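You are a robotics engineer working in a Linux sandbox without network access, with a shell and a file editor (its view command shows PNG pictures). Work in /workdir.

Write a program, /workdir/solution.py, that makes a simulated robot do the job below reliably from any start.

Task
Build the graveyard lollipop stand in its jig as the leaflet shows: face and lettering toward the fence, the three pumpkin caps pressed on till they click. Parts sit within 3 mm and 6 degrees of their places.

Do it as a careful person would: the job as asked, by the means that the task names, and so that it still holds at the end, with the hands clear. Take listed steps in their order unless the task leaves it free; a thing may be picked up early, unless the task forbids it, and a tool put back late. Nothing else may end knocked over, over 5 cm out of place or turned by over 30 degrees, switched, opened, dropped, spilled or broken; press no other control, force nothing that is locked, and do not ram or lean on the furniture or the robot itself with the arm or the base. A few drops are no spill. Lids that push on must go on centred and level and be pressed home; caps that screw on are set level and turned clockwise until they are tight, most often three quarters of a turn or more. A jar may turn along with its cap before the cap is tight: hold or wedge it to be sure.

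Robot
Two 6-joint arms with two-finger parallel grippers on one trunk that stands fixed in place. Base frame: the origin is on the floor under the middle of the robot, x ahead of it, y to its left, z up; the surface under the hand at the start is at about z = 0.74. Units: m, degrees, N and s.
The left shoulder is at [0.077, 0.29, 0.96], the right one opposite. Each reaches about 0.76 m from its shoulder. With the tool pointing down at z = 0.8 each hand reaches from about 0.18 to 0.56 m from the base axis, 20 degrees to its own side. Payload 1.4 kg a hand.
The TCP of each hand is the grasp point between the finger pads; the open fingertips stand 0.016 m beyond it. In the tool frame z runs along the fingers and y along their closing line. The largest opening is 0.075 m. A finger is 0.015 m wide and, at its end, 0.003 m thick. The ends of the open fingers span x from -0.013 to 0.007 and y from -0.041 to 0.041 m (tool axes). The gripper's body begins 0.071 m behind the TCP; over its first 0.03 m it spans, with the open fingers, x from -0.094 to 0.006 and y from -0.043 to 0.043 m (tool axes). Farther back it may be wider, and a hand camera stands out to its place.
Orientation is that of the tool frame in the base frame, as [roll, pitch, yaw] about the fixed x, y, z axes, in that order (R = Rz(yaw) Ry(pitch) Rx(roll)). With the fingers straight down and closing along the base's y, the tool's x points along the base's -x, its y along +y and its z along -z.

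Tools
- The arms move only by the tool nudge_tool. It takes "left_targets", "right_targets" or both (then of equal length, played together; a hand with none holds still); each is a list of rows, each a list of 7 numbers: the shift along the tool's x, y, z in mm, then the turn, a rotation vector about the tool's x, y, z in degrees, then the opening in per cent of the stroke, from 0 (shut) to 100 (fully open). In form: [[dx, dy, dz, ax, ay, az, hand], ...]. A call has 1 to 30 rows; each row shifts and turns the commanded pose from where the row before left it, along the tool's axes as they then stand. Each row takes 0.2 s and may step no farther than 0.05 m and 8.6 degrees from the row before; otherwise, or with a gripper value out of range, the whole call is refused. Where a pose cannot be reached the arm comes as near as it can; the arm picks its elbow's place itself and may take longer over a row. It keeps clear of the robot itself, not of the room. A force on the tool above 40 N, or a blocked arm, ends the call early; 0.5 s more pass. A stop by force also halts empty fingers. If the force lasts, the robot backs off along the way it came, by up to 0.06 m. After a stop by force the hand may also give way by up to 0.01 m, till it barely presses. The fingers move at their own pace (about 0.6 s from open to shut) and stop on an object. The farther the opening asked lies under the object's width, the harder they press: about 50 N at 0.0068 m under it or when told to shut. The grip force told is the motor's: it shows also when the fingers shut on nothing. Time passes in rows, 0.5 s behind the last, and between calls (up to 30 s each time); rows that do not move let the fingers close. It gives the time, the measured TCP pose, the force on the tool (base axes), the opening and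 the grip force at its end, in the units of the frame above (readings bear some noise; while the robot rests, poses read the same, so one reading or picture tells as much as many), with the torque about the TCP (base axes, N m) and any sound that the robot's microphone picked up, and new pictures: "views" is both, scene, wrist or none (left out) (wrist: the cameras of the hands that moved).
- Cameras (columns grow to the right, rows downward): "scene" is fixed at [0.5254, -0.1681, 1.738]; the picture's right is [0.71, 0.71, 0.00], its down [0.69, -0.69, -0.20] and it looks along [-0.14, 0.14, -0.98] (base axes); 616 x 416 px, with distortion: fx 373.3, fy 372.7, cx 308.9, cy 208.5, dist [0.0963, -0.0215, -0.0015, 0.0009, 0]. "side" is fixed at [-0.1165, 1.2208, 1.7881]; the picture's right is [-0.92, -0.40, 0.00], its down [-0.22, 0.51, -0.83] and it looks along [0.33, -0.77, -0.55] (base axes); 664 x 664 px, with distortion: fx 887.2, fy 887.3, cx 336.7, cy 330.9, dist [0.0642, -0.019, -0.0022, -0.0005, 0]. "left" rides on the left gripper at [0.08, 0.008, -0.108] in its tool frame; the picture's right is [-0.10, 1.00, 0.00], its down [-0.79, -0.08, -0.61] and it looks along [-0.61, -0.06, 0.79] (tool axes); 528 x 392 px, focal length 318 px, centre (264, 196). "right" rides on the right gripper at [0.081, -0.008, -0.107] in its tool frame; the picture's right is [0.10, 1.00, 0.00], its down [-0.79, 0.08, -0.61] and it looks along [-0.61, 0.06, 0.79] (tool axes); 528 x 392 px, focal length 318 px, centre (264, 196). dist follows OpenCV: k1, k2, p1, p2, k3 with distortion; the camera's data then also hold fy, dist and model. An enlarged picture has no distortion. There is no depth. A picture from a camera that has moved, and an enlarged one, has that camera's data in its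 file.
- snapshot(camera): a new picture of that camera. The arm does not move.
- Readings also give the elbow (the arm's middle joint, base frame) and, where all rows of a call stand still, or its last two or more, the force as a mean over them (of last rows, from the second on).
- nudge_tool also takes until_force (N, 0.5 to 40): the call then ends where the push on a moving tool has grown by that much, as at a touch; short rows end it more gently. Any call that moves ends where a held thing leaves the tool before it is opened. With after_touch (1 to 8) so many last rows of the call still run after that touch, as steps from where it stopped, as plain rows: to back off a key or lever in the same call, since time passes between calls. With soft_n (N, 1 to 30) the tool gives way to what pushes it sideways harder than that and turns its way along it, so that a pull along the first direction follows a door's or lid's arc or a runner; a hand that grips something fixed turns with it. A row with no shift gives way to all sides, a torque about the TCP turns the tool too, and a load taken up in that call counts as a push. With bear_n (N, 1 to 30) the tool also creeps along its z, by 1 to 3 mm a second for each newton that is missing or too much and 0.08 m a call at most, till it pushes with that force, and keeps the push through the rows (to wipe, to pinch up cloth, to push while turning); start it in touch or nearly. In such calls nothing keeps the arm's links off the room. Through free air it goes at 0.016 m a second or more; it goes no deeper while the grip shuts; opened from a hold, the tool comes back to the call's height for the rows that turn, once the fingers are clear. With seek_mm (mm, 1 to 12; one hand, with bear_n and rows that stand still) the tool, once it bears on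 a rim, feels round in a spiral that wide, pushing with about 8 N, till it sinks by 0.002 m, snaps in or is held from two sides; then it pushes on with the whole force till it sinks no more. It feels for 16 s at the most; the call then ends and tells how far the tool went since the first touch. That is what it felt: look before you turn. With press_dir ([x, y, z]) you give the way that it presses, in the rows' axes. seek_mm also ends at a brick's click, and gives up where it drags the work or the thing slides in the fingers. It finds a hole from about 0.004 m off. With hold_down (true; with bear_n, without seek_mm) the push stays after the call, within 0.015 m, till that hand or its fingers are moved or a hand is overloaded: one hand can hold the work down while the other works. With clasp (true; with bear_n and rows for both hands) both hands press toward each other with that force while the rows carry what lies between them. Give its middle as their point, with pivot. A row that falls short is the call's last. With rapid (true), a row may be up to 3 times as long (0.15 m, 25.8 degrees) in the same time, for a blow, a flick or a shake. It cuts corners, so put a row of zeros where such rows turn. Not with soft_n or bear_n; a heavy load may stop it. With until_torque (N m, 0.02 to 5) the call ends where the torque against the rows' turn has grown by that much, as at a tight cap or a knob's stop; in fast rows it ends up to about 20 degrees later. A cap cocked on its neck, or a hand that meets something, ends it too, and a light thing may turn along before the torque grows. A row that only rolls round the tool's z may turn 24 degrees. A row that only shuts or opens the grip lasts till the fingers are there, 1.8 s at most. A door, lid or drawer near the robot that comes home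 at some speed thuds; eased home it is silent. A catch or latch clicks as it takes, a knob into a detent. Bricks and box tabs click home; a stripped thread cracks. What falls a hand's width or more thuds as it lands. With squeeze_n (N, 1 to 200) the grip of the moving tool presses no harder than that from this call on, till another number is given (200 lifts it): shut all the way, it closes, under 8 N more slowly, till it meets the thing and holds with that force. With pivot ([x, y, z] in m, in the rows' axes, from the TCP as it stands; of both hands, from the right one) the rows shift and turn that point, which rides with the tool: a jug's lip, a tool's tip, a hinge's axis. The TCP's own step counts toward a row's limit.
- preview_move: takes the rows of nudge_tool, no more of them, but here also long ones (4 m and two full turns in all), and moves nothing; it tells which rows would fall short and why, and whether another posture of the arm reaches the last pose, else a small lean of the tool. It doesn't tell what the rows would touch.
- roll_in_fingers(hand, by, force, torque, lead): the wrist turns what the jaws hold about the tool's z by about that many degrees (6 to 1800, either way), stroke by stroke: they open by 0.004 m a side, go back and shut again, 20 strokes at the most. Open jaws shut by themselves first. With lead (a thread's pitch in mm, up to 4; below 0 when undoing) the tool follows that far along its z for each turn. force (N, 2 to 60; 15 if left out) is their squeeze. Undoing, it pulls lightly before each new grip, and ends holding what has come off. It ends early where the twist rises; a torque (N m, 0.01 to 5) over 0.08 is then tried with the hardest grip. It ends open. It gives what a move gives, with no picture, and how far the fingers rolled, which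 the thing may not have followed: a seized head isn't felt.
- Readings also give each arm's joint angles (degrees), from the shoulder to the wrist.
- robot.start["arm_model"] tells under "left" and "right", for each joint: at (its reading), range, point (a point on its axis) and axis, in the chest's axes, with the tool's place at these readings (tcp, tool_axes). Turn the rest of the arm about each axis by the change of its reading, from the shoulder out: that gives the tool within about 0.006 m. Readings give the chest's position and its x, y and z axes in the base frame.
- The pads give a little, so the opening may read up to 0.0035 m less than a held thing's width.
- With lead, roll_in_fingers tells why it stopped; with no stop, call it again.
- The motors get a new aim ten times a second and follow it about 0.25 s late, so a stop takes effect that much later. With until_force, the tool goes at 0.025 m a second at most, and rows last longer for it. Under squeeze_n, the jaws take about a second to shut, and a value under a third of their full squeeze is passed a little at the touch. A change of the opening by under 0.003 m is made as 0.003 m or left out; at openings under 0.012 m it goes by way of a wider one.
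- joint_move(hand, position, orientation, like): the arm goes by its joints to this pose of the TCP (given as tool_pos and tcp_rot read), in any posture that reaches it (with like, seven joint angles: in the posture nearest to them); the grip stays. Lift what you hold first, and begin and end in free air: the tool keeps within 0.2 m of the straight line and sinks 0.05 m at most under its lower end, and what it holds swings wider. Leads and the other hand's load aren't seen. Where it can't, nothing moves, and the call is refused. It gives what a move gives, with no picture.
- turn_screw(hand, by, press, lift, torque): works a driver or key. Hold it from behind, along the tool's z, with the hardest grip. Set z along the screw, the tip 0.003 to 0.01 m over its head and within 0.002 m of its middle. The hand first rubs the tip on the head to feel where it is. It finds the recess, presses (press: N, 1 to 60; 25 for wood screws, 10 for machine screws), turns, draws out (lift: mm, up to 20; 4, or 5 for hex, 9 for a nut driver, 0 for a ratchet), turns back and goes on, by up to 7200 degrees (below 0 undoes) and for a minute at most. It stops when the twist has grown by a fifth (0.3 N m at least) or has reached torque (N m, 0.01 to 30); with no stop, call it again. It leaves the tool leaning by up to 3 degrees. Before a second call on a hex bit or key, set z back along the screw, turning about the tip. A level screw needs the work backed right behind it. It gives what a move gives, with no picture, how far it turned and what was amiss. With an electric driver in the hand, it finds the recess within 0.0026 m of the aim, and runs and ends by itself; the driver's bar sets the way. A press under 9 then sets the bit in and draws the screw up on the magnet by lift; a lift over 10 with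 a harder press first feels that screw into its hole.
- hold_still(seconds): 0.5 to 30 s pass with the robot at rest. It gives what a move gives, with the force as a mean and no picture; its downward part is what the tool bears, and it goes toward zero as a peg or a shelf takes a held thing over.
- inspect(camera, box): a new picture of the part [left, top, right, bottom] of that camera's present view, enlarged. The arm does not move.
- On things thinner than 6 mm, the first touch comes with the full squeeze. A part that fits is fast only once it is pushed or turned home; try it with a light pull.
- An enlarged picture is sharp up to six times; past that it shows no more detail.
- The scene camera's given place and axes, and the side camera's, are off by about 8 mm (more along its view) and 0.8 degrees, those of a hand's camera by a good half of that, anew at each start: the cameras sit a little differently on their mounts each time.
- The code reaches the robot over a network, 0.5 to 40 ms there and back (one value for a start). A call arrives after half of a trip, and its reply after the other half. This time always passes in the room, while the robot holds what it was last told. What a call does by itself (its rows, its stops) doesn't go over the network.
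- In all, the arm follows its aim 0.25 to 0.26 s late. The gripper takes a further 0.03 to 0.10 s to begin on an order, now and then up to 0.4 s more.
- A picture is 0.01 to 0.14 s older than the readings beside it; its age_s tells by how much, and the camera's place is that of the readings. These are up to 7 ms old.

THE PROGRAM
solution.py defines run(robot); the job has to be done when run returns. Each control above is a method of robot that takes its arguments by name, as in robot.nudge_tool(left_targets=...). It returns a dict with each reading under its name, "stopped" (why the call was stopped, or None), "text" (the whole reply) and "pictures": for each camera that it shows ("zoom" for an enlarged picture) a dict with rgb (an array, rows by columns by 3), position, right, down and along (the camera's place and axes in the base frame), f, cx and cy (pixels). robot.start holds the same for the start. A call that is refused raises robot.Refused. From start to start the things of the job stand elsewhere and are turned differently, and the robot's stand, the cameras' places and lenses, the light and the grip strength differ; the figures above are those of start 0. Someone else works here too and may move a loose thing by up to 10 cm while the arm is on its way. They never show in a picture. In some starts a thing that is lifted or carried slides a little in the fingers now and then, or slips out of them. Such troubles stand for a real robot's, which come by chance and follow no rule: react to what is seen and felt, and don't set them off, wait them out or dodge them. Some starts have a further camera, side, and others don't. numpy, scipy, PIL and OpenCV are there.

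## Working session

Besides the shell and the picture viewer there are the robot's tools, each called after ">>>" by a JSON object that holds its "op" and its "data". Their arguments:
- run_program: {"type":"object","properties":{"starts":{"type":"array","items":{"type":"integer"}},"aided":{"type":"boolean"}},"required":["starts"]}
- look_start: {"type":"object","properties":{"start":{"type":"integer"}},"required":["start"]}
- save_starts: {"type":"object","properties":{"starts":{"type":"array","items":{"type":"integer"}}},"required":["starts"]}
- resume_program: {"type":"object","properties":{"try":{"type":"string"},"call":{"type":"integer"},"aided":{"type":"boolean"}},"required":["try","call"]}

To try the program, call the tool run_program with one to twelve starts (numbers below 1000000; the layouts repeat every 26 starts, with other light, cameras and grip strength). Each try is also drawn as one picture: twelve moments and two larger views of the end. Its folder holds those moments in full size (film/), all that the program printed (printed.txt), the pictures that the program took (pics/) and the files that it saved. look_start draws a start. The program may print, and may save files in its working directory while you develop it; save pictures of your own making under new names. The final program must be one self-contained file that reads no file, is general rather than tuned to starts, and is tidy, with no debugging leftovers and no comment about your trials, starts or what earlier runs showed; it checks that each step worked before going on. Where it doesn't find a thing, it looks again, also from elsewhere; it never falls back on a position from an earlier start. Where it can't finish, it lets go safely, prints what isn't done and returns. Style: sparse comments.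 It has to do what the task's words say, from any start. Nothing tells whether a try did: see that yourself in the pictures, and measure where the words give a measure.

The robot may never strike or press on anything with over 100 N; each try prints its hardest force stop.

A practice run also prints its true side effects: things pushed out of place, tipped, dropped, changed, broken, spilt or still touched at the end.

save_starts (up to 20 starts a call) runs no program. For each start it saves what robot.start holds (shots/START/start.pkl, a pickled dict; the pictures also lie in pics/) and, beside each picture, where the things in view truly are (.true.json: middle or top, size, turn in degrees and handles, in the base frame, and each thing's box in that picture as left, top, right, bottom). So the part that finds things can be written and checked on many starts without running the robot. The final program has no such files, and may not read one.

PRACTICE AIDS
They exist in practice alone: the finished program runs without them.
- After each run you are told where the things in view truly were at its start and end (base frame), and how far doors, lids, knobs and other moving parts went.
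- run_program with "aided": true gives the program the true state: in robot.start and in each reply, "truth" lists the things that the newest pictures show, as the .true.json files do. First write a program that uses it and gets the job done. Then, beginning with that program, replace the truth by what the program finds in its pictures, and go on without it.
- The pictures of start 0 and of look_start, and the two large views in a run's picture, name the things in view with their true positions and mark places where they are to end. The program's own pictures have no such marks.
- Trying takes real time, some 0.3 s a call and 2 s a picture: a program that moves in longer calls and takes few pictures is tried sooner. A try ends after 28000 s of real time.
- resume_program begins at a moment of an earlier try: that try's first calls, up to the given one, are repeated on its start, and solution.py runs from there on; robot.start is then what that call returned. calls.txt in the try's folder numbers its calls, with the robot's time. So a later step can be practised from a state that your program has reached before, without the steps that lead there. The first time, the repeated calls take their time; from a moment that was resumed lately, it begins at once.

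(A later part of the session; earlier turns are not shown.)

```bash
cd /workdir && cat src/80_job.py
```

```text
# ---------------------------------------------------------------- handling

GENTLE, SQUEEZE, SNATCH = 3, 40, 200
SEATING, PRESSES = 4, (10, 17, 23, 29, 34)
LETTERING = {'round': (26, 50), 'pointed': (26, 50), 'cross': (43, 55), 'ghost': (55, 81)}


def surround(part, pad=0.012):
    return apply(part.pose, box_points(part.shape.low - pad, part.shape.high + pad))


def skin_of(part):
    return apply(part.pose, SKINS[part.kind][::4])


def faces_back(part, views, blockers):
    """Whether the views show the part's lettering, or its blank side, the other way round than its pose has it."""
    y, z = np.meshgrid(np.arange(-15, 15, 0.5), np.arange(*LETTERING[part.kind], 0.5))
    most, wrong = 900 if part.racked else 400, False
    for view in views:
        origin = view.eye.pose[:3, 3]
        side = np.sign(apply(inv(part.pose), origin)[0])
        X = apply(part.pose, np.stack([4.5 * side + 0 * y, y, z], -1) * MM)
        uv = view.project(X)
        area = cv2.contourArea(uv[[0, 0, -1, -1], [0, -1, -1, 0]].astype(np.float32))
        covered = hidden(origin, X[::4, ::4].reshape(-1, 3), [*blockers, *view.eye.blockers]).mean()
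        if area > most and view.shows(uv).all() and covered < 0.05:
            strokes = cv2.morphologyEx(sample(view.logs, uv).mean(2), cv2.MORPH_BLACKHAT, np.ones((17, 17), np.uint8))
            darkness = np.percentile(strokes, 92)
            most, wrong = area, darkness < 0.16 if side < 0 else darkness > 0.25
            print('      strokes', part.kind, side, round(area), np.percentile(strokes, 92))  # dev
    return wrong


class Hands:
    """Looking at parts, and taking, passing, setting down and inserting them."""

    def __init__(self, rig, survey):
        self.rig, self.survey = rig, survey

    # Seeing

    def views_of(self, arm, X):
        """The hand camera's picture, and an enlarged one of the points X."""
        view = self.rig.look(arm)
        close = self.rig.enlarge(arm.hand, view, X)
        return [view, close] if close else [view]

    def base_views(self, arm, X):
        """Views whose camera pose is corrected by what they show of the base."""
        rig, views = self.rig, self.views_of(arm, X)
        sight(views[0].eye, rig.base.shape, rig.base.pose, views, rig.blockers(rig.base))
        return views

    def vantage(self, arm, X, distances, unlike=(), but=(), elevation=45, keep_off=()):
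        """A posture whose camera sees the points X well, from another side than the directions unlike."""
        rig, other, middle = self.rig, self.rig.other(arm), X.mean(0)
        q = np.vstack([rig.vantages(arm, middle, span, count, (-25, 75))
                       for span, count in ((distances, 2500), ((distances[1], 0.5), 800))])
        lenses = (arm.forward(q) @ arm.lens)[:, :3, 3]
        rays = unit(lenses - middle)
        cost = (arm.strain(q) + ((angle(rays, UP) - 90 + elevation) / 30) ** 2 + 7 * norm(lenses - middle, axis=1)
                + 0.7 * norm((q - arm.q) * LEVER, axis=1))
        for ray in unlike:
            cost += 3 * (rays @ unit(ray)) ** 4
        free = []
        for batch in np.array_split(np.argsort(cost), len(q) // 200 + 1):
            batch = batch[rig.clearance(arm, q[batch], WIDE, apart=0.015) > 0.015]
            for posture in keep_off:
                batch = batch[gap_to_spheres(*arm.spheres(q[batch], WIDE), *other.spheres(posture)) > 0.02]
            free += list(batch)
            if len(free) > 100:
                break
        if not free:
            raise Trouble('no place to look from')
        spheres = arm_at(other, keep_off[0] if len(keep_off) else other.q, other.width)
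        blockers = rig.blockers(*but)
        return q[min(free[:150], key=lambda k: cost[k] + 6 * (shaded(lenses[k], X, spheres, RADII)
                                                             | hidden(lenses[k], X, blockers)).mean())]

    def watch(self, arm, *where, **how):
        self.rig.set_opening(arm, WIDE)
        self.rig.move(arm, self.vantage(arm, *where, **how))

    def nearer_arm(self, point):
        return min(self.rig.arms, key=lambda arm: norm(point - mount(arm.hand)))

    def fit(self, part, guess, views, least=0.5):
        """Sets a resting part's pose from the views if they show it."""
        fit = Fit(part.shape, guess, views, self.rig.blockers(part))
        if fit.support < least or fit.points < 25:
            return None
        part.put(fit.pose)
        return fit

    def expect(self, part, guess, views, least=0.5):
        if not self.fit(part, guess, views, least):
            part.lost = True
            raise Trouble(f'the {part.kind} is not where it was')

    def resting(self, part, mm, turn):
        return Guess(part.pose, (mm, mm, 2.0), (2, 2, turn), frame(None, apply(part.pose, part.shape.middle)))

    def seated(self, part):
        return Guess(part.pose, (1, 1, 1), (3, 3, 1.5), part.pose)

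    def examine(self, part, in_place=False):
        """Looks at a resting part from two sides and settles how it lies. Returns the views."""
        rig, kind, skin = self.rig, part.kind, skin_of(part)
        arm, at = self.nearer_arm(skin.mean(0)), apply(part.pose, anchor(kind))
        views, wide, poses, blockers = [], [], [part.pose], rig.blockers(part)
        for elevation in (58, 40):
            self.watch(arm, skin, (0.2, 0.3), [view.eye.pose[:3, 3] - skin.mean(0) for view in wide], [part], elevation)
            new = self.views_of(arm, surround(part, 0.035 if part.evidence else 0.02))
            views, wide = views + new, wide + new[:1]
        if part.evidence:
            evidence = [Evidence(kind, view, self.survey.solids(part)) for view in wide]
            found = tumbled_poses(kind, apply(part.pose, facets(kind)[0].mean(0)), [part.evidence, *evidence])[0]
            poses += found + [pose @ rz(180) for pose in found if kind == 'ghost']
        if not (part.racked or in_place):
            x, y = grid(*[np.arange(-0.02, 0.0201, 0.002)] * 2)
            supports = self.survey.supports()
            spots = at + np.c_[x, y, 0 * x]
            spots[:, 2] = ground_level(spots, supports)
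            if kind == 'rail':
                spots = np.vstack([spots, spots * (1, 1, 0) + part.pose[2, 3] * UP])
            found = likely_poses(part, views[0], spots, blockers, LOOKS[kind][2], count=4)
            poses += [draped(kind, pose, supports) for pose in found]
        fit = best_fit(part, poses, views, blockers, (4, 4, 2), (4, 4, 4))
        if not fit:
            part.lost = True
            self.survey.phantoms += [] if in_place else [(kind, at)]
            raise Trouble(f'the {kind} is not where it seemed to be')
        part.put(fit.pose)
        if kind in LETTERING and faces_back(part, views, blockers):
            part.put(part.pose @ rz(180))
        return views

    def find_held(self, arm, views):
        """Measures how the part sits in the fingers, where it may have slid."""
        self.check_hold(arm)
        part, pose, best = arm.held, arm.held.pose, None
        for mm, degrees, particles in ((1.5, 2.5, 1500), (5, 8, 1500), (10, 20, 3000), (12, 45, 8000)):
            guess = Guess(pose, (mm, 1.5, mm), (2 + degrees / 4, degrees, 2 + degrees / 4), arm.pose)
            blockers = self.rig.blockers(part)
            fit = Fit(part.shape, guess, views, blockers, search(part.shape, guess, views, blockers, particles))
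            if fit.points >= 25 and fit.support > (best.support + 0.04 if best else 0.45):
                best = fit
            if best and best.support > 0.76 - degrees / 100:
                break
        if not best:
            raise Trouble(f'the {part.kind} is not to be made out in the hand')
        part.pose, arm.grip = best.pose, inv(arm.pose) @ best.pose

    def check_hold(self, arm):
        if arm.width < max(min(0.4 * arm.span, arm.span - 0.0035), 0.0008):
            part, arm.held = arm.held, None
            part.lost = part.slipped = True
            raise Trouble(f'the {part.kind} has slipped out')

    # Taking and letting go

    def pick(self, part, grip, views, lift=LIFT):
        """Takes a part that has been examined in the views."""
        close = self.stand_off(part, grip)
        self.expect(part, self.resting(part, 3, 2), close, 0.4)
        self.expect(part, self.resting(part, 2, 2), views + close)
        self.close_in(part, grip)
        rig, arm = self.rig, grip.arm
        for _ in range(3 * arm.stretched):
            seen = self.fit(part, self.resting(part, 1.5, 1), self.own_views(arm, part), 0.7)
            if not seen or rig.miss(arm, part.pose @ grip.pose) < 1.5 * MM:
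                break
            rig.settle(arm, part.pose @ grip.pose, 0.8 * MM, 2, fade=1.2)
        self.take(part, grip)
        if lift:
            rig.line(arm, shift(z=lift) @ arm.pose, 0.005)
            self.check_hold(arm)

    def stand_off(self, part, grip):
        """Brings the hand before its grip and returns its views."""
        rig, arm = self.rig, grip.arm
        q = arm.inverse(part.pose @ grip.pose @ shift(z=-APPROACH))
        if not np.isfinite(q).all():
            raise Trouble(f'the {part.kind} is out of reach')
        roomy = rig.clearance(arm, q[None], WIDE, apart=0 if rig.other(arm).held else -1)[0] > 0.008
        rig.set_opening(arm, WIDE if roomy else grip.width + grip.play)
        rig.move(arm, q)
        return self.own_views(arm, part)

    def own_views(self, arm, part):
        """Views whose camera pose is taken as read, so that the part is placed relative to the hand."""
        views = self.views_of(arm, surround(part, 0.006))
        views[0].eye.guess = Guess(views[0].eye.pose)
        return views

    def close_in(self, part, grip):
        rig, arm, tool = self.rig, grip.arm, part.pose @ grip.pose
        rig.set_opening(arm, grip.width + grip.play)
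        rig.settle(arm, tool @ shift(z=-APPROACH), 3 * MM, 1)
        rig.settle(arm, tool @ shift(z=-0.02), 1.0 * MM, 2)
        rig.settle(arm, tool, 0.8 * MM, 2, fade=1.2)

    def take(self, part, grip):
        rig, arm, tool = self.rig, grip.arm, part.pose @ grip.pose
        off = twist(inv(tool) @ arm.pose) * (1, 0, 1, 0, 1, 0)
        askew, there = grip.settled is not grip.pose, rig.miss(arm, tool) < 0.008
        if there:
            # Skew fingers tip the part, so they must have it before it can fall.
            rig.shut(arm, (SNATCH, SQUEEZE) if askew else (SQUEEZE,))
        self.trace('shut', off[:3], arm.pose, tool, arm)  # dev
        if not (there and max(grip.width - 0.0045, 0.001) < arm.width < grip.width + (0.009 if askew else 0.003)):
            self.let_go(arm, grip.width + grip.play)
            raise Trouble(f'no proper hold of the {part.kind}')
        giver = rig.other(arm)
        arm.held, arm.grip, arm.span = part, inv(grip.settled @ motion(off)), grip.width
        part.racked, part.handled, part.evidence = False, True, None
        if giver.held:
            giver.held = None
            self.let_go(giver, giver.span + RELEASE_PLAY)
        else:
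            part.past = self.survey.latest, part.pose
        part.put(arm.pose @ arm.grip)

    def sweep(self, part, grip, way, views):
        """Comes down beside a part with shut fingers and shoves it along the bench."""
        rig, arm = self.rig, grip.arm
        rig.shut(arm, (GENTLE,))
        rig.move(arm, arm.inverse(shift(z=LIFT) @ part.pose @ grip.pose))
        self.expect(part, self.resting(part, 2, 2), views + self.own_views(arm, part))
        tool = part.pose @ grip.pose
        rig.settle(arm, tool, 1.5 * MM, 2, fade=1.2)
        self.own_views(arm, part); self.trace('beside', 0, arm.pose, tool, arm)  # dev
        rig.line(arm, way @ tool, 0.004, fade=0.2)
        self.own_views(arm, part); self.trace('swept', 0, arm.pose, way @ tool, arm)  # dev
        rig.line(arm, shift(z=LIFT) @ way @ tool @ shift(-0.01), 0.004)
        part.put(way @ part.pose)

    def let_go(self, arm, opening, loaded=True):
        """Takes the load off the fingers, opens them and draws back along them."""
        rig = self.rig
        if loaded:
            rig.line(arm, arm.pose)
        tool, arm.held = arm.pose, None
        rig.set_opening(arm, opening + 0.002)
        rig.settle(arm, tool, 1.5 * MM, 1, fade=1.0)
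        rig.line(arm, arm.reachable(tool @ shift(z=-np.linspace(0, APPROACH, 7)))[-1], 0.006)

    def show(self, arm, pose):
        """Holds the part before the other hand's camera and measures the grip. Returns the views."""
        part, watcher = arm.held, self.rig.other(arm)
        self.rig.move(arm, arm.inverse(pose))
        self.check_hold(arm)
        skin = skin_of(part)
        self.watch(watcher, skin, (0.18, 0.26), [(arm.pose @ arm.lens)[:3, 3] - skin.mean(0)], [part], 35)
        views = self.views_of(arm, surround(part)) + self.views_of(watcher, surround(part))
        self.find_held(arm, views)
        return views

    def present(self, arm, planner):
        """Shows the part in an easy pose that is near the hand's own."""
        poses = planner.easy[arm]
        poses = poses[np.argsort(norm(twist(inv(arm.pose) @ poses) * (3, 3, 3, 1, 1, 1), axis=1))[:40]]
        room = self.rig.clearance(arm, arm.inverse(poses), apart=-1)
        self.show(arm, poses[np.minimum(room, 0.02).argmax()])

    def hand_over(self, grip, pose):
        """Passes the part into the grip, unless it has slid too far for that. Returns the arm that holds it."""
        giver = self.rig.other(grip.arm)
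        part, before = giver.held, giver.grip
        views = self.show(giver, pose)
        if hands_gap(giver.hold(), grip) < 0 or norm(twist(inv(before) @ giver.grip)[3:]) > 8 * DEG:
            return giver
        before = giver.grip
        close = self.stand_off(part, grip)
        self.find_held(giver, close)
        if norm(twist(inv(before) @ giver.grip) * (1, 1, 1, 0.04, 0.04, 0.04)) > 0.006:
            return giver
        self.find_held(giver, views + close)
        self.close_in(part, grip)
        self.take(part, grip)
        return grip.arm

    def set_down(self, arm, planner):
        """Puts the held part on a free piece of the bench."""
        rig, part = self.rig, arm.held
        pose = planner.resting_place(arm)
        if pose is None:
            raise Trouble(f'nowhere to put the {part.kind} down')
        tool = pose @ inv(arm.grip)
        rig.move(arm, arm.inverse(shift(z=LIFT) @ tool))
        self.check_hold(arm)
        rig.settle(arm, shift(z=0.004) @ tool)
        rig.line(arm, shift(z=-0.003) @ tool, 0.0015, fade=0.6)
        self.trace('down', 0, part.pose, pose, arm)  # dev
        self.let_go(arm, arm.span + RELEASE_PLAY)
        part.put(shift(z=TABLE_Z - apply(pose, np.vstack(part.shape.corners))[:, 2].min()) @ pose)

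    # Inserting

    def mouth(self, step, goal):
        """Points round the spot where the part enters."""
        shape = SHAPES[step.kind]
        half = np.array([0.008, 0.112 if step.kind == 'rail' else min(shape.high[1], 0.016)])
        z = step.rise + shape.low[2]
        return apply(goal, box_points((*-half, z + 0.001), (*half, z + 0.02)))

    def stereo(self, step, X, earlier=()):
        """Both hands' views of the points X, tied to the base and to the parts that the step builds on."""
        views = [*earlier, *(view for arm in self.rig.arms for view in self.base_views(arm, X))]
        for under in step.on:
            fit = self.fit(under.part, self.seated(under.part), views)
            if fit and len(step.on) == 1:
                for eye, pose in fit.eyes.items():
                    eye.guess = Guess(pose, 0.3, 0.03)
        return views

    def attend(self, arm, step, goal, anew=False):
        """Sets the other hand to watch the spot where the held part enters, out of this arm's way."""
        watcher = self.rig.other(arm)
        tools = goal @ shift(z=np.array([step.rise + HOVER, step.rise / 2, 0])) @ inv(arm.grip)
        keep_off = arm.inverse(np.concatenate([tools, tools[-1:] @ shift(z=-APPROACH)]))
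        if np.isnan(keep_off[2]).any():
            raise Trouble(f'the place of the {step.kind} is out of reach')
        pushes = np.linspace(0, PRESSES[-1] if step.kind == 'cap' else 2 * SEATING, 5)[1:, None]
        keep_off = np.vstack([keep_off, keep_off[2] + pushes * arm.lean(keep_off[2], goal[:3, 3])])
        X, skin = self.mouth(step, goal), SKINS[step.kind]
        foot = skin[skin[:, 2] < skin[:, 2].min() + 0.016][::3]
        if step.kind in STICK_HOLES:
            foot = np.stack(grid((-6, 0, 6), (-6, 0, 6), np.arange(0, 70, 12)), 1) * MM
        foot = apply(goal @ shift(z=step.rise + HOVER), foot)
        lenses = [tools[0] @ arm.lens] + [watcher.pose @ watcher.lens] * anew
        self.watch(watcher, np.vstack([X, foot]), (0.18, 0.32), [lens[:3, 3] - X.mean(0) for lens in lenses],
                   [arm.held], 40, keep_off[np.isfinite(keep_off).all(1)])

    def insert(self, arm, step, turn):
        """Lines the held part up over its place and lowers it; tells whether it went home."""
        rig, part = self.rig, arm.held

        def goal():
            return step.goal(rig.base.pose) @ turn

        def tool(height):
            return goal() @ shift(z=height) @ inv(arm.grip)

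        q = arm.inverse(np.array([tool(step.rise + height) for height in (0.016, 0.008)]))
        if np.isnan(q).any(1).all():
            raise Trouble(f'the place of the {part.kind} is out of reach')
        rig.move(arm, q[np.isnan(q).any(1).argmin()])
        self.check_hold(arm)
        X = self.mouth(step, goal())
        tip = np.array([0, 0, part.shape.low[2]])
        self.attend(arm, step, goal())
        for missed, radius in enumerate((1.5, 2.5, 3.5, 4.5)):
            for _ in range(5):
                before, earlier = arm.grip, []
                if missed:
                    earlier = self.base_views(rig.other(arm), X)
                    self.attend(arm, step, goal(), anew=True)
                if rig.miss(arm, tool(step.rise)) > 0.05:
                    return False
                self.find_held(arm, self.stereo(step, X, earlier))
                slid = norm(twist(inv(before) @ arm.grip) * (1, 1, 1, 0.04, 0.04, 0.04)) > 0.003
                if slid and np.isinf(held_costs(arm, goal()[None], rig.loose(), step.rise + HOVER)[0]):
                    return False
                off = apply(inv(goal()) @ part.pose, tip) - tip
                self.trace('hover', off, part.pose, goal(), arm)  # dev
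                if norm(off[:2]) < 1.4 * MM and off[2] < step.rise + 2 * HOVER:
                    break
                rig.settle(arm, tool(step.rise + HOVER), 0.4 * MM)
            if self.lower(arm, step, goal(), radius * MM):
                return True
            rig.line(arm, tool(step.rise + HOVER), 0.004)
            rig.settle(arm, tool(step.rise + HOVER))
        raise Trouble(f'the {part.kind} does not go in')

    def lower(self, arm, step, goal, radius):
        """Lowers the held part along the goal's axis, circling where it catches; tells whether it is down."""
        rig, part = self.rig, arm.held

        def height():
            return (inv(goal) @ part.pose)[2, 3]

        def tool(level):
            return goal @ shift(z=level) @ inv(arm.grip)

        catches = 0
        rig.clicked = False
        while catches < 3:
            before = height()
            level = max(before - 0.009, -0.005)
            rig.line(arm, tool(level), 0.0015, fade=0.4)
            self.trace('lower', level, part.pose, goal, arm)  # dev
            if height() < (0.005 if step.kind == 'cap' else 0.0015):
                break
            if height() > before - 0.002:
                caught = height()
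                self.circle(arm, tool(caught), radius, 0.007 + 0.003 * catches)
                self.trace('circle', caught, part.pose, goal, arm)  # dev
                catches += 1 if height() < caught - 0.002 else 2
        if step.kind == 'cap' and height() < step.rise - 0.002:
            self.press_home(arm, step)
            return True
        return height() < 0.004 and (inv(goal) @ self.push(arm, SEATING))[2, 3] < 0.003

    def circle(self, arm, tool, radius, sink):
        """A spiral out and back about the tool pose, under a downward push that is spent after sinking so far."""
        t = np.linspace(0, 1, 56)
        r, a = radius * np.interp(t, (0, 0.8, 1), (0.2, 1, 0)), t * 14 * np.pi
        path = arm.inverse(shift(r * np.cos(a), r * np.sin(a)) @ tool)
        if np.isnan(path).any():
            raise Trouble('out of reach')
        lean = arm.lean(arm.q, apply(arm.held.pose, (0, 0, arm.held.shape.low[2])))
        lean *= sink / (arm.pose[2, 3] - arm.forward(arm.q + lean)[2, 3])
        self.rig.follow(arm, path + lean * np.interp(t, (0, 0.05, 0.9, 1), (0.3, 1, 1, 0.3))[:, None], 1.0, 0.4)

    def push(self, arm, force):
        """Pushes the held part straight down and eases off again. Returns the part's pose under the push."""
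        q, rows = arm.q, int(force / 3) + 2
        ramp = np.linspace(0, force, rows + 1)[1:, None]
        with contextlib.suppress(Trouble):
            self.rig.follow(arm, q + ramp * arm.lean(q, arm.held.pose[:3, 3]), 0.7, 0.4)
        self.trace('push', force, arm.pose, arm.pose, arm)  # dev
        pushed, eased = arm.held.pose, q + (arm.q - q) * SEATING / force
        self.rig.follow(arm, np.linspace(arm.commanded, eased, rows // 2 + 2)[1:], 0.7, 0.8)
        return pushed

    def press_home(self, arm, step):
        for force in PRESSES:
            if not self.rig.clicked:
                self.push(arm, force)
        step.clicked |= self.rig.clicked

    def plumb(self, arm, step):
        """Stands a lollipop upright in its hole, where it has play, and lets it come to rest between the fingers."""
        rig, part, ball = self.rig, arm.held, anchor(step.kind)
        for moves_left in (3, 2, 1, 0):
            self.find_held(arm, self.stereo(step, surround(part, 0.004)))
            top, goal = apply(part.pose, ball), apply(step.goal(rig.base.pose), ball + MM * UP)
            self.trace('plumb', top - goal, part.pose, step.goal(rig.base.pose), arm)  # dev
            if norm((top - goal) * (1, 1, 0.3)) < 0.7 * MM or not moves_left:
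                break
            rig.line(arm, shift(*goal) @ swing(part.pose[:3, 2], UP) @ shift(*-top) @ arm.pose, 0.001)
        rig.shut(arm, (GENTLE,))
        arm.held = None
        rig.set_opening(arm, arm.width + 0.0032)
        rig.wait(2)
```

```bash
cd /workdir && cat dev/rep.py dev/early.py dev/harness.py build.sh final.sh; cat /tmp/f.py; grep -n "lolli\|STICK" src/20_shapes.py src/60_bench.py; cat runs/055_start793/trace.txt | head -120
```

```text
exec(open('/workdir/dev/off.py').read())
from log import load
from pics import getpic, sheet
_quiet[0]=1
def sync(job,L,i):
    """readings as of call i"""
    j=i
    while 'left_tool_pos' not in L[j][2]: j-=1
    job.rig.note(L[j][2])
def views_at(job,L,i,zoom=True):
    """snapshot i and the inspect that follows"""
    assert L[i][0]=='snapshot',L[i][0]
    sync(job,L,i); arm=[a for a in job.rig.arms if a.hand==L[i][1]['camera']][0]
    v=View(getpic(L,i),job.rig.eye(arm)); V=[v]
    if zoom and L[i+1][0]=='inspect': V.append(View(getpic(L,i+1),v.eye))
    return arm,V
def snaps(L,a,b): return [i for i in range(a,min(b,len(L))) if L[i][0]=='snapshot' and L[i][1]['camera']!='scene']
def show_fit(fit,views=None,crop=True):
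    shape,V,bl=fit.seen; I=[]
    for v in views or V:
        pose=fit.seen_by(v); uv=v.project(apply(pose,np.vstack(shape.corners))); c=(uv.max(0)+uv.min(0))/2; h=max((uv.max(0)-uv.min(0))/(1.33,1))*0.65+4
        k=392/(2*h); M=np.array([[k,0,264-k*(c[0]-.5)],[0,k,196-k*(c[1]-.5)]])
        im=cv2.warpAffine(np.ascontiguousarray((255*(v.raw[:,:,::-1]/255)**0.7).astype(np.uint8)),M,(528,392),flags=cv2.INTER_CUBIC)
        o=Outline(shape,pose,v,bl,200)
        for p,kk in zip(o.uv,o.kind):
            p=M@np.r_[p-.5,1]; cv2.circle(im,(int(p[0]*16),int(p[1]*16)),16,[(255,255,0),(255,0,255),(0,255,255)][kk],-1,cv2.LINE_AA,4)
        I.append(im)
    return I
def _stop(s,step): raise Trouble('stop')
Job.begin=_stop
import pickle as _pk, time as _tm, traceback as _tb
CAP=4500
class Logged:
    def __init__(s,robot):
        s._r=robot; s.start=robot.start; s.Refused=robot.Refused; s.n=0; s.f=open('log.pkl','wb'); s.t0=_tm.time(); s.wait=0; s.put('start',{},robot.start)
    def put(s,name,kw,r):
        r=dict(r)
        if r.get('pictures'): r['pictures']={k:dict(p,rgb=cv2.imencode('.jpg',p['rgb'],[cv2.IMWRITE_JPEG_QUALITY,97])[1]) for k,p in r['pictures'].items()}
        _pk.dump((name,kw,r),s.f); s.f.flush()
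    def __getattr__(s,name):
        def call(**kw):
            if s.n>CAP: raise SystemError('call cap')
            t=_tm.time(); r=getattr(s._r,name)(**kw); s.wait+=_tm.time()-t; s.n+=1; s.put(name,kw,r); s.last=r; return r
        return call
class _P(_pk.Pickler):
    def persistent_id(s,o):
        if isinstance(o,Logged): return ('robot',)
        if isinstance(o,Evidence): return ('none',)
        if isinstance(o,np.ndarray) and o.dtype==np.uint8 and o.ndim==3: return ('jpg',cv2.imencode('.jpg',o,[cv2.IMWRITE_JPEG_QUALITY,93])[1].tobytes())
        if isinstance(o,Shape):
            for k,v in SHAPES.items():
                if v is o: return ('shape',k)
        if isinstance(o,type) and globals().get(o.__name__) is o: return ('class',o.__name__)
class _U(_pk.Unpickler):
    def persistent_load(s,p): return None if p[0]=='none' else cv2.imdecode(np.frombuffer(p[1],np.uint8),1) if p[0]=='jpg' else s.robot if p[0]=='robot' else SHAPES[p[1]] if p[0]=='shape' else globals()[p[1]]
def checkpoint(job,tag):
    with open(f'state_{tag}.pkl','wb') as f: _P(f).dump((job.rig.robot.n,job))
    print(f'  checkpoint {tag} call {job.rig.robot.n}')
def restore(robot,run,tag):
    import glob
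    u=_U(open(glob.glob(f'/workdir/runs/{run}/state_{tag}.pkl')[0],'rb')); u.robot=robot; n,job=u.load()
    for a in job.rig.arms: a.sent=getattr(a,'sent',a.aim)
    for s in job.steps: s.doubted=False
    for t in job.rig.things: t.past=getattr(t,'past',None); t.evidence=None; t.sweeps=getattr(t,'sweeps',0)
    job.survey.latest=getattr(job.survey,'latest',None)
    if robot is not None:
        robot.n=n; was=[a.reading for a in job.rig.arms]; job.rig.note(robot.start); print('restored',[round(norm((a.reading-w)[:3,3])*1000,2) for a,w in zip(job.rig.arms,was)])
    return job
_run=run
def run(robot):
    np.set_printoptions(precision=3,suppress=True,linewidth=200)
    L=Logged(robot)
    try: _run(L)
    except Exception: print('Traceback',_tb.format_exc()[-350:])
    print('calls',L.n,'real',round(_tm.time()-L.t0),'in calls',round(L.wait))
#!/bin/bash
# build.sh [dev files...]: concatenates the sources (and dev files) into solution.py
cd /workdir; cat src/[0-9]*.py "$@" > solution.py; python3 -m py_compile solution.py && wc -l solution.py
#!/bin/bash
# final.sh: the program without its development lines
cd /workdir; cat src/[0-9]*.py | grep -v "# dev$" > solution.py; python3 -m py_compile solution.py && wc -l solution.py
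import sys; sys.path.insert(0,'/workdir/dev')
exec(open('/workdir/dev/rep.py').read())
print=P
def test(rig,part):
    P('ball',(apply(inv(rig.base.pose)@part.pose,anchor(part.kind))*1000).round()); t=time.time()
    r=sweeping_way(rig,part); P(round(time.time()-t,1),round(job.distance(part),3)); r=None
    if r: P(r[0].hand,round(time.time()-t,1),'ball in tool',apply(inv(r[1][2])@part.pose,anchor(part.kind))*1000,'tilt',angle(r[1][2][:3,2],-UP))
job=restore(None,'054_start528','w'); rig=job.rig
[p for p in job.survey.parts if p.kind=='red'][0].lost=True
part=[p for p in job.survey.parts if p.kind=='purple'][0]
P0=part.pose.copy(); tip=frame(None,P0[:3,3])
for turn in (-28,-15,0,18):
    part.pose=tip@rz(turn)@inv(tip)@P0; test(rig,part)
job=restore(None,'054_start533','w'); rig=job.rig
part=[p for p in job.survey.parts if p.kind=='purple'][0]
P0=part.pose.copy(); tip=frame(None,P0[:3,3])
for turn in (20,0,-35):
    part.pose=tip@rz(turn)@inv(tip)@P0; test(rig,part)
src/20_shapes.py:104:STICK_HOLES = {'yellow': (50, 112), 'purple': (50, 74), 'red': (50, 36)}
src/20_shapes.py:114:def lollipop(colour):
src/20_shapes.py:122:                  [slot(*p) for p in SLOTS.values()] + [ring(*p, 0, 2.4, 12) for p in STICK_HOLES.values()]
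src/20_shapes.py:138:    'yellow': lollipop('yellow'), 'purple': lollipop('purple'), 'red': lollipop('red'),
src/60_bench.py:3:STICK_DEPTH = 20
src/60_bench.py:36:            + [Step(kind, place, -STICK_DEPTH, STICK_DEPTH) for kind, place in STICK_HOLES.items()]
    find rail (np.float64(0.93), array([-128.,    0.,  -12.]), 1)
    find yellow (np.float64(1.02), array([-273.,  164.,  -15.]), 83)
    find purple (np.float64(1.01), array([146.,   8., -15.]), 83)
    find red (np.float64(1.11), array([-256.,   11.,  -15.]), 83)
    find post (np.float64(0.63), array([128., 279.,  -3.]), 0)
    find post (np.float64(0.62), array([-161.,  243.,   -3.]), 0)
    find post (np.float64(0.62), array([-170.,  115.,   -3.]), 0)
    find cap (np.float64(0.82), array([-12., 298.,   1.]), 0)
    find cap (np.float64(0.8), array([-77., 298.,   1.]), 0)
    find cap (np.float64(0.69), array([ 53., 298.,   1.]), 0)
  [137] survey lost: []
  checkpoint w call 137
  [145] survey lost: []
  [145] examine purple [146.   8. -15.] tilt 83
      fit 28 purple sup 0.90 n 918 z [-0.  -0.2  0.   0.8  1.1  0.7] sd 1.44
      fit 29 purple sup 0.91 n 908 z [-0.5 -0.2  0.1  0.8  1.1  1. ] sd 1.44
      fit 30 purple sup 0.47 n 557 z [-0.8  0.1  0.4  0.  -0.3 -0.3] sd 2.15
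      fit 31 purple sup 0.30 n 862 z [ 0.3  1.6  0.1 -0.4 -0.3  0.9] sd 4.44
      fit 32 purple sup 0.66 n 899 z [-0.4 -0.5  0.2 -1.7 -1.5 -3.3] sd 1.46
      rough (0.014, 0.0025) inf
      stretched 3.7
      sweep right 0.11 -0.2 1.7 -24 58
  [159] sweep right purple -0.11
      fit 33 purple sup 0.87 n 1212 z [-0.   0.1 -0.2 -0.   0.1  0.1] sd 0.88
    beside 0 [-0.7 -1.1 -0.7  0.2  0.3  0.1] F [ 1.1 -0.1  0.4] w 0.0 
    swept 0 [ 0.3  1.1 -0.5 -0.4 -0.3  0. ] F [-0.4 -0.3 -0.2] w 0.0 
    find purple None
  [195] survey lost: ['purple']
  [195] seek 
      fit 35 purple sup 0.60 n 97 z [ 0.2  0.7  0.1  0.1 -0.1 -0.6] sd 2.99
      fit 36 purple sup 0.50 n 71 z [ 0.8 -0.1  0.2 -0.   0.1  0. ] sd 4.32
      fit 37 purple sup 0.34 n 114 z [-0.8 -0.7 -0.3  0.1 -0.1 -0.3] sd 4.03
      fit 38 purple sup 0.65 n 71 z [ 0.9  0.   0.2 -0.  -0.  -0. ] sd 3.64
      fit 39 purple sup 0.53 n 85 z [ 0.9 -0.2  0.2  0.   0.  -0. ] sd 4.31
      fit 40 purple sup 0.51 n 89 z [-0.5 -0.3 -0.2  0.  -0.   0. ] sd 4.69
    find purple (np.float64(0.37), array([149., -48., -14.]), 83)
      fit 41 purple sup 0.88 n 92 z [-0.1  0.8  0.2  0.2 -0.  -0.2] sd 2.83
      fit 42 purple sup 0.55 n 63 z [-0.1  0.9  0.2  0.   0.   0. ] sd 4.59
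      fit 43 purple sup 0.40 n 107 z [-0.  -0.3 -0.1  0.1  0.1 -0.2] sd 4.01
      fit 44 purple sup 0.54 n 74 z [-0.2  0.8  0.1 -0.   0.  -0.1] sd 2.99
      fit 45 purple sup 0.45 n 65 z [ 0.4  0.7  0.2  0.  -0.   0.1] sd 4.46
      fit 46 purple sup 0.51 n 82 z [ 0.3  0.8  0.2  0.  -0.   0. ] sd 4.44
    find purple (np.float64(0.57), array([149., -52., -14.]), 83)
  [206] examine purple [149. -52. -14.] tilt 83
      fit 47 purple sup 0.38 n 862 z [ 0.2  0.2  0.3  1.4 -0.5 -2.1] sd 2.09
      fit 48 purple sup 0.38 n 859 z [ 0.7  1.1  0.3  1.5 -0.6 -2.3] sd 2.05
      fit 49 purple sup 0.36 n 793 z [0.5 1.2 0.1 0.4 0.1 0.3] sd 2.19
      fit 50 purple sup 0.43 n 552 z [ 0.6  1.3  0.5 -0.1 -0.2 -0.2] sd 2.34
      fit 51 purple sup 0.47 n 637 z [-0.7 -0.9  0.2 -0.5 -0.5  0.7] sd 2.53
the purple is not where it seemed to be
  [218] recover 
    find purple None
  [231] survey lost: ['purple']
  [231] seek 
    find purple None
    find purple None
    find purple None
      fit 53 purple sup 0.73 n 107 z [ 0.1  0.3 -0.  -0.5  0.2  0.9] sd 4.20
    find purple (np.float64(0.36), array([170., -56., -15.]), 82)
    find purple None
      fit 54 purple sup 0.31 n 28 z [-0.1 -0.  -0.   0.  -0.  -0. ] sd 5.24
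      fit 55 purple sup 0.45 n 50 z [ 0.3  0.   0.   0.  -0.  -0. ] sd 4.41
    find purple None
      fit 56 purple sup 0.43 n 99 z [-0.2 -0.1 -0.1  0.1  0.  -0.1] sd 4.41
    find purple None
    find purple None
    find purple None
    find purple None
    find purple None
    find purple None
    find purple None
    find purple None
    find purple None
    find purple None
    find purple None
    find purple None
    find purple None
    find purple None
    find purple None
the purple is nowhere to be seen
  [324] recover 
    find purple None
  [337] survey lost: ['purple']
  [337] seek 
      fit 58 purple sup 0.54 n 55 z [ 0.7 -0.3  0.2 -0.  -0.  -0. ] sd 4.75
      fit 59 purple sup 0.37 n 91 z [ 0.2  0.   0.   0.1  0.  -0.1] sd 3.94
      fit 60 purple sup 0.46 n 103 z [ 0.3  0.1  0.1  0.1 -0.  -0.2] sd 3.76
      fit 61 purple sup 0.53 n 80 z [ 0.2  0.5  0.  -0.   0.  -0. ] sd 3.69
      fit 62 purple sup 0.52 n 71 z [ 0.2 -0.5  0.  -0.  -0.   0.1] sd 4.20
      fit 63 purple sup 0.55 n 56 z [ 1.2  0.2  0.3  0.  -0.  -0. ] sd 4.62
    find purple (np.float64(0.32), array([151., -49., -14.]), 83)
    find purple None
      fit 64 purple sup 0.68 n 54 z [ 0.4 -0.3  0.2 -0.  -0.   0.2] sd 3.50
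      fit 65 purple sup 0.51 n 65 z [ 0.3 -0.2  0.2 -0.1 -0.   0.3] sd 3.81
      fit 66 purple sup 0.49 n 111 z [ 0.1  0.1  0.   0.1 -0.  -0.1] sd 4.13
      fit 67 purple sup 0.46 n 62 z [ 0.4 -0.   0.1  0.  -0.  -0. ] sd 5.06
      fit 68 purple sup 0.57 n 54 z [ 0.1 -0.4  0.1 -0.  -0.  -0.1] sd 4.43
      fit 69 purple sup 0.75 n 134 z [ 0.2  0.1  0.  -0.1  0.   0.1] sd 3.93
    find purple (np.float64(0.45), array([150., -49., -14.]), 83)
  [353] examine purple [150. -49. -14.] tilt 83
      fit 70 purple sup 0.48 n 541 z [-0.1 -0.2  0.5  0.2 -0.3  2. ] sd 3.09
      fit 71 purple sup 0.40 n 775 z [ 0.9  1.6  0.2 -0.4  0.2  0.6] sd 2.43
      fit 72 purple sup 0.43 n 507 z [ 0.5  1.7  0.6 -0.1  0.  -0.3] sd 2.63
      fit 73 purple sup 0.41 n 829 z [ 0.4  1.5  0.4  1.3 -0.7 -0.9] sd 1.77
      fit 74 purple sup 0.47 n 597 z [-0.3 -0.9  0.1  0.1  0.   0.6] sd 3.79
the purple is not where it seemed to be
  [367] recover 
    find purple None
  [384] survey lost: ['purple']
  [384] seek 
    find purple None
      fit 76 purple sup 0.41 n 116 z [ 0.3 -0.3  0.   0.   0.  -0.1] sd 3.88
    find purple None
      fit 77 purple sup 0.58 n 91 z [ 0.3 -0.   0.1 -0.2 -0.1  0.3] sd 4.16
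    find purple (np.float64(0.27), array([168., -30., -14.]), 83)
      fit 78 purple sup 0.49 n 84 z [-0.1  0.  -0.  -0.1  0.1  0.2] sd 4.35
      fit 79 purple sup 0.49 n 47 z [-0.  0. -0. -0. -0.  0.] sd 3.71
      fit 80 purple sup 0.21 n 21 z [-0.1  0.  -0.  -0.  -0.   0. ] sd 5.27
    find purple None
    find purple None
```

```bash
cd /workdir && sed -n 95,160p src/20_shapes.py; cat src/60_bench.py; cat dev/off.py; grep -n "\[.*\]" runs/055_start793/trace.txt | grep -v fit | sed -n 12,200p | cut -c1-150 | grep -v "find purple"
```

```text
    return np.stack([np.full(14, -4.5), y - wide * np.cos(a), z + high * np.sin(a)], 1), np.array([-1.0, 0, 0])


def made_of(material, pieces):
    return [(material, corners) for corners in pieces]


# Places on the base: x away from the fence, y to the left, mm from its middle.
SLOTS = {'pegged': (20, -90), 'ghost': (50, -18), 'round': (-2, 98), 'cross': (-2, 40), 'pointed': (-2, -18)}
STICK_HOLES = {'yellow': (50, 112), 'purple': (50, 74), 'red': (50, 36)}
POST_HOLES = [(-52, -105), (-52, 0), (-52, 105)]

TAB = [('wood', block((-4.5, 4.5), (-12, 12), (-13.8, 0)) + block((-3.4, 3.4), (-10.9, 10.9), (-15,)))]
BRANCHES = (both_sides([(12.9, 48), (29.7, 60), (26.3, 67.5), (12.5, 63.2)])
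            + both_sides([(29.7, 60), (41.7, 83), (35.5, 84.7), (26.3, 67.5)])
            + both_sides([(12.4, 83.7), (23.5, 96), (18.5, 102.5), (11.4, 98.2)])
            + both_sides([(23.5, 96), (29.5, 119), (23.2, 121), (18.5, 102.5)]))


def lollipop(colour):
    ball = [(3.2, 75.3), (10.1, 79.5), (12.8, 85.7), (12.8, 93), (9.9, 100), (2.5, 103)]
    return Shape([('stick', lathe([(2, 0), (2, 67)], 16)), (colour, lathe([(5.7, 66.8), (2.6, 75.3)], 16)),
                  (colour, lathe(ball, 16))], rough=0.25)


SHAPES = {
    'base': Shape([('green', block((-70, 70), (-130, 130), (-26, 0)))],
                  [slot(*p) for p in SLOTS.values()] + [ring(*p, 0, 2.4, 12) for p in STICK_HOLES.values()]
                  + [ring(*p, 0, 5.2) for p in POST_HOLES], floor=-1),
    'pegged': Shape(TAB + made_of('bark', [mirrored([(16.5, 0), (13.8, 12)]), mirrored([(13.8, 12), (12.8, 60)])]
                                  + both_sides([(5, 60), (12.8, 60), (12.5, 84), (11, 128), (6.5, 128), (5, 125)])
                                  + BRANCHES)),
    'forked': Shape(made_of('bark', both_sides([(6.5, 0), (16.5, 0), (13.8, 12), (5, 12), (5, 3)])
                            + both_sides([(13.8, 12), (12.8, 62), (5, 62), (5, 12)])
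                            + [mirrored([(12.8, 62), (12.5, 84), (11.6, 100), (9, 130), (0, 142)])] + BRANCHES)),
    'ghost': Shape(TAB + made_of('white', [mirrored([(23, 0), (20, 30)]),
                                           plate([(20, 30), (-20, 30)] + arch(18, 70, 10))]
                                 + both_sides([(20, 30), (29, 43), (25, 49), (19, 46)])),
                   [eye(-6, 74, 3.2, 4.4), eye(6, 74, 3.2, 4.4), eye(0, 62, 3.4, 5)]),
    'round': Shape(TAB + made_of('stone', [plate([(22, 0), (-22, 0)] + arch(22, 38, 10))])),
    'cross': Shape(TAB + made_of('stone', [mirrored([(18, 0), (18, 8), (8, 12)]), mirrored([(8, 12), (8, 72)]),
                                           mirrored([(22, 42), (22, 56)])])),
    'pointed': Shape(TAB + made_of('stone', [mirrored([(22, 0), (22, 42), (13, 57), (0, 68)])])),
    'yellow': lollipop('yellow'), 'purple': lollipop('purple'), 'red': lollipop('red'),
    'post': Shape([('wood', lathe([(4.8, -14), (4.8, 0)])), ('black', lathe([(7.5, 0), (7.5, 22)])),
                   ('wood', lathe([(4, 22), (4, 41), (3, 42)]))]),
    'rail': Shape([('black', block((-10, 10), (-122, 122), (0, 9)))], [ring(0, y, 9, 4.8) for _, y in POST_HOLES]),
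    'cap': Shape([('orange', lathe([(9.1, 0), (11.7, 3.3), (11.7, 13.7), (9.1, 17)], 16)),
                  ('green', lathe([(2.3, 17), (1.9, 23)], 12))], [(ring(0, 0, 0, 4.2)[0][::-1], -UP)], rough=0.35),
    'rack': Shape([('pine', block((-135.5, 135.5), (-75, 75), (-19.5, 0)))], floor=-1),
    'tray': Shape([('pine', block((-92.5, 92.5), (-75, 75), (-19.5, 0)))],
                  [ring(x, y, 0, r, 12) for x in (-67.5, -2.5, 62.5) for y, r in ((0, 5.2), (-54, 2.4))], floor=-1),
    'blocks': Shape([('pine', block((-20, 20), (y - 6, y + 6), (-11.5, 0))) for y in (-71, 71)]),
    'leaflet': Shape([('paper', block((0, 3), (-208, 208), (0, 304)))]),
}

# The finger on the tool's +y side, shut.
FINGER = Shape(made_of('black', [
    [(-5, 0, 16), (6, 0, 16), (-4, 3, 16), (6, 3, 16), (-33, 0, -13), (6, 0, -13), (-30, 9.5, -13), (6, 9.5, -13)],
    [(-33, 0, -13), (6, 0, -13), (-30, 9.5, -13), (6, 9.5, -13),
     (-60, 1, -40), (6, 1, -40), (-60, 19, -40), (6, 19, -40)],
    [(-60, 1, -40), (6, 1, -40), (-60, 19, -40), (6, 19, -40)] + block((-94, 6), (2, 27), (-68, -53))]))
PALM = Shape(made_of('black', [block((-94, 6), (-43, 43), (-87, -63)), block((-94, -16), (-28, 28), (-200, -87)),
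                               block((-16, 100), (-18, 18), (-134, -116))]))


# ------------------------------------------------------------------- bench

STICK_DEPTH = 20
BENCH = (-0.37, 0.24), (-0.42, 0.54)
OTHER_KIT = [((-160, 110), (372, 490), (-30, 30)), ((-160, 400), (490, 800), (-30, 50)),
             ((150, 500), (395, 800), (-30, 320))]
RACK_PLACES = {kind: shift(*np.array(place) * MM) for kind, place in {
    'round': (-103.5, -40, 0), 'pointed': (-103.5, 40, 0), 'cross': (-34.5, -40, 0), 'ghost': (-34.5, 40, 0),
    'pegged': (34.5, 0, 0), 'forked': (102.5, 0, -13.5)}.items()}


class Step:
    """A part's place on the base, how far above it the way in begins, and the steps whose parts it goes onto."""

    def __init__(self, kind, place, z, rise, on=(), turn=0):
        self.kind, self.rise, self.on = kind, rise * MM, on
        self.at = shift(place[0] * MM, place[1] * MM, z * MM) @ rz(turn)
        self.part = None
        self.done = self.clicked = self.doubted = False
        self.relays = self.reseats = 0

    def goal(self, base):
        if len(self.on) == 1:
            return self.on[0].part.pose @ inv(self.on[0].at) @ self.at
        if self.on:
            tops = apply(inv(base), [apply(step.part.pose, (0, 0, step.part.shape.high[2])) for step in self.on])
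            along = tops[-1] - tops[0]
            return base @ shift(*tops.mean(0)[:2], self.at[2, 3]) @ rz(-np.arctan2(along[0], along[1]) / DEG)
        return base @ self.at


def leaflet_steps():
    pegged = Step('pegged', SLOTS['pegged'], 0, 15)
    posts = [Step('post', place, 0, 14) for place in POST_HOLES]
    return ([pegged, Step('forked', SLOTS['pegged'], 0, 128, [pegged], 90)]
            + [Step(kind, place, -STICK_DEPTH, STICK_DEPTH) for kind, place in STICK_HOLES.items()]
            + [Step(kind, SLOTS[kind], 0, 15) for kind in ('ghost', 'round', 'pointed', 'cross')]
            + posts + [Step('rail', POST_HOLES[1], 22, 20, posts)]
            + [Step('cap', place, 31, 11, [post]) for place, post in zip(POST_HOLES, posts)])


def surroundings(base):
    """The jig, the wall and the other kit."""
    return [zone(base, (-84, 84), (-104, 104), (-30, -10)), zone(base, (-50, 50), (-144, 144), (-30, -10)),
            zone(base, (-500, 500), (-520, -420), (-30, 900)), *(zone(base, *box) for box in OTHER_KIT)]


import sys,os,time,builtins; sys.path.insert(0,'/workdir/dev'); os.chdir('/tmp')
exec(open('/workdir/solution.py').read())
P=builtins.print
np.set_printoptions(precision=1,suppress=True,linewidth=200)
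def gaps(rig,arm,q,opening=None):
    X,r=arm.spheres(q[None],opening)
    return {t.kind+str(k):round(gap_to_things(X,r,[t])[0]*1000,1) for k,t in enumerate(rig.loose()) if gap_to_things(X,r,[t])[0]<0.02}
13:  [145] survey lost: []
14:  [145] examine purple [146.   8. -15.] tilt 83
23:  [159] sweep right purple -0.11
25:    beside 0 [-0.7 -1.1 -0.7  0.2  0.3  0.1] F [ 1.1 -0.1  0.4] w 0.0 
26:    swept 0 [ 0.3  1.1 -0.5 -0.4 -0.3  0. ] F [-0.4 -0.3 -0.2] w 0.0 
28:  [195] survey lost: ['purple']
29:  [195] seek 
44:  [206] examine purple [149. -52. -14.] tilt 83
51:  [218] recover 
53:  [231] survey lost: ['purple']
54:  [231] seek 
81:  [324] recover 
83:  [337] survey lost: ['purple']
84:  [337] seek 
100:  [353] examine purple [150. -49. -14.] tilt 83
107:  [367] recover 
109:  [384] survey lost: ['purple']
110:  [384] seek 
144:  [472] recover 
146:  [485] survey lost: ['purple']
147:  [485] seek 
163:  [501] examine purple [148. -54. -14.] tilt 83
170:  [513] recover 
172:  [526] survey lost: ['purple']
173:  [526] seek 
225:  [613] recover 
227:  [626] survey lost: ['purple']
228:  [626] seek 
243:  [638] examine purple [151. -51. -15.] tilt 83
251:  [650] pick right purple w26 play 16 tilt 57 at [-2.  2. 92.]
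255:  [656] recover 
257:  [673] survey lost: []
258:  [673] examine purple [131. -42. -16.] tilt 108
266:  [688] pick right purple w4 play 30 tilt 46 at [-3. -3. 50.]
270:    shut [ 0.4 -0.   0.1] [-4.  -0.9 -1.   0.  -0.5  0.3] F [2.3 0.4 0.7] w 3.0 
271:  [716] present right
273:  [728] set_down right
274:    down 0 [ 1.6  1.3 -0.9 -0.1  0.  -0.2] F [0.5 0.3 0.3] w 3.0 
275:  [736] let_go right w 3.0 F [0.5 0.3 0.3]
277:  [759] survey lost: []
```

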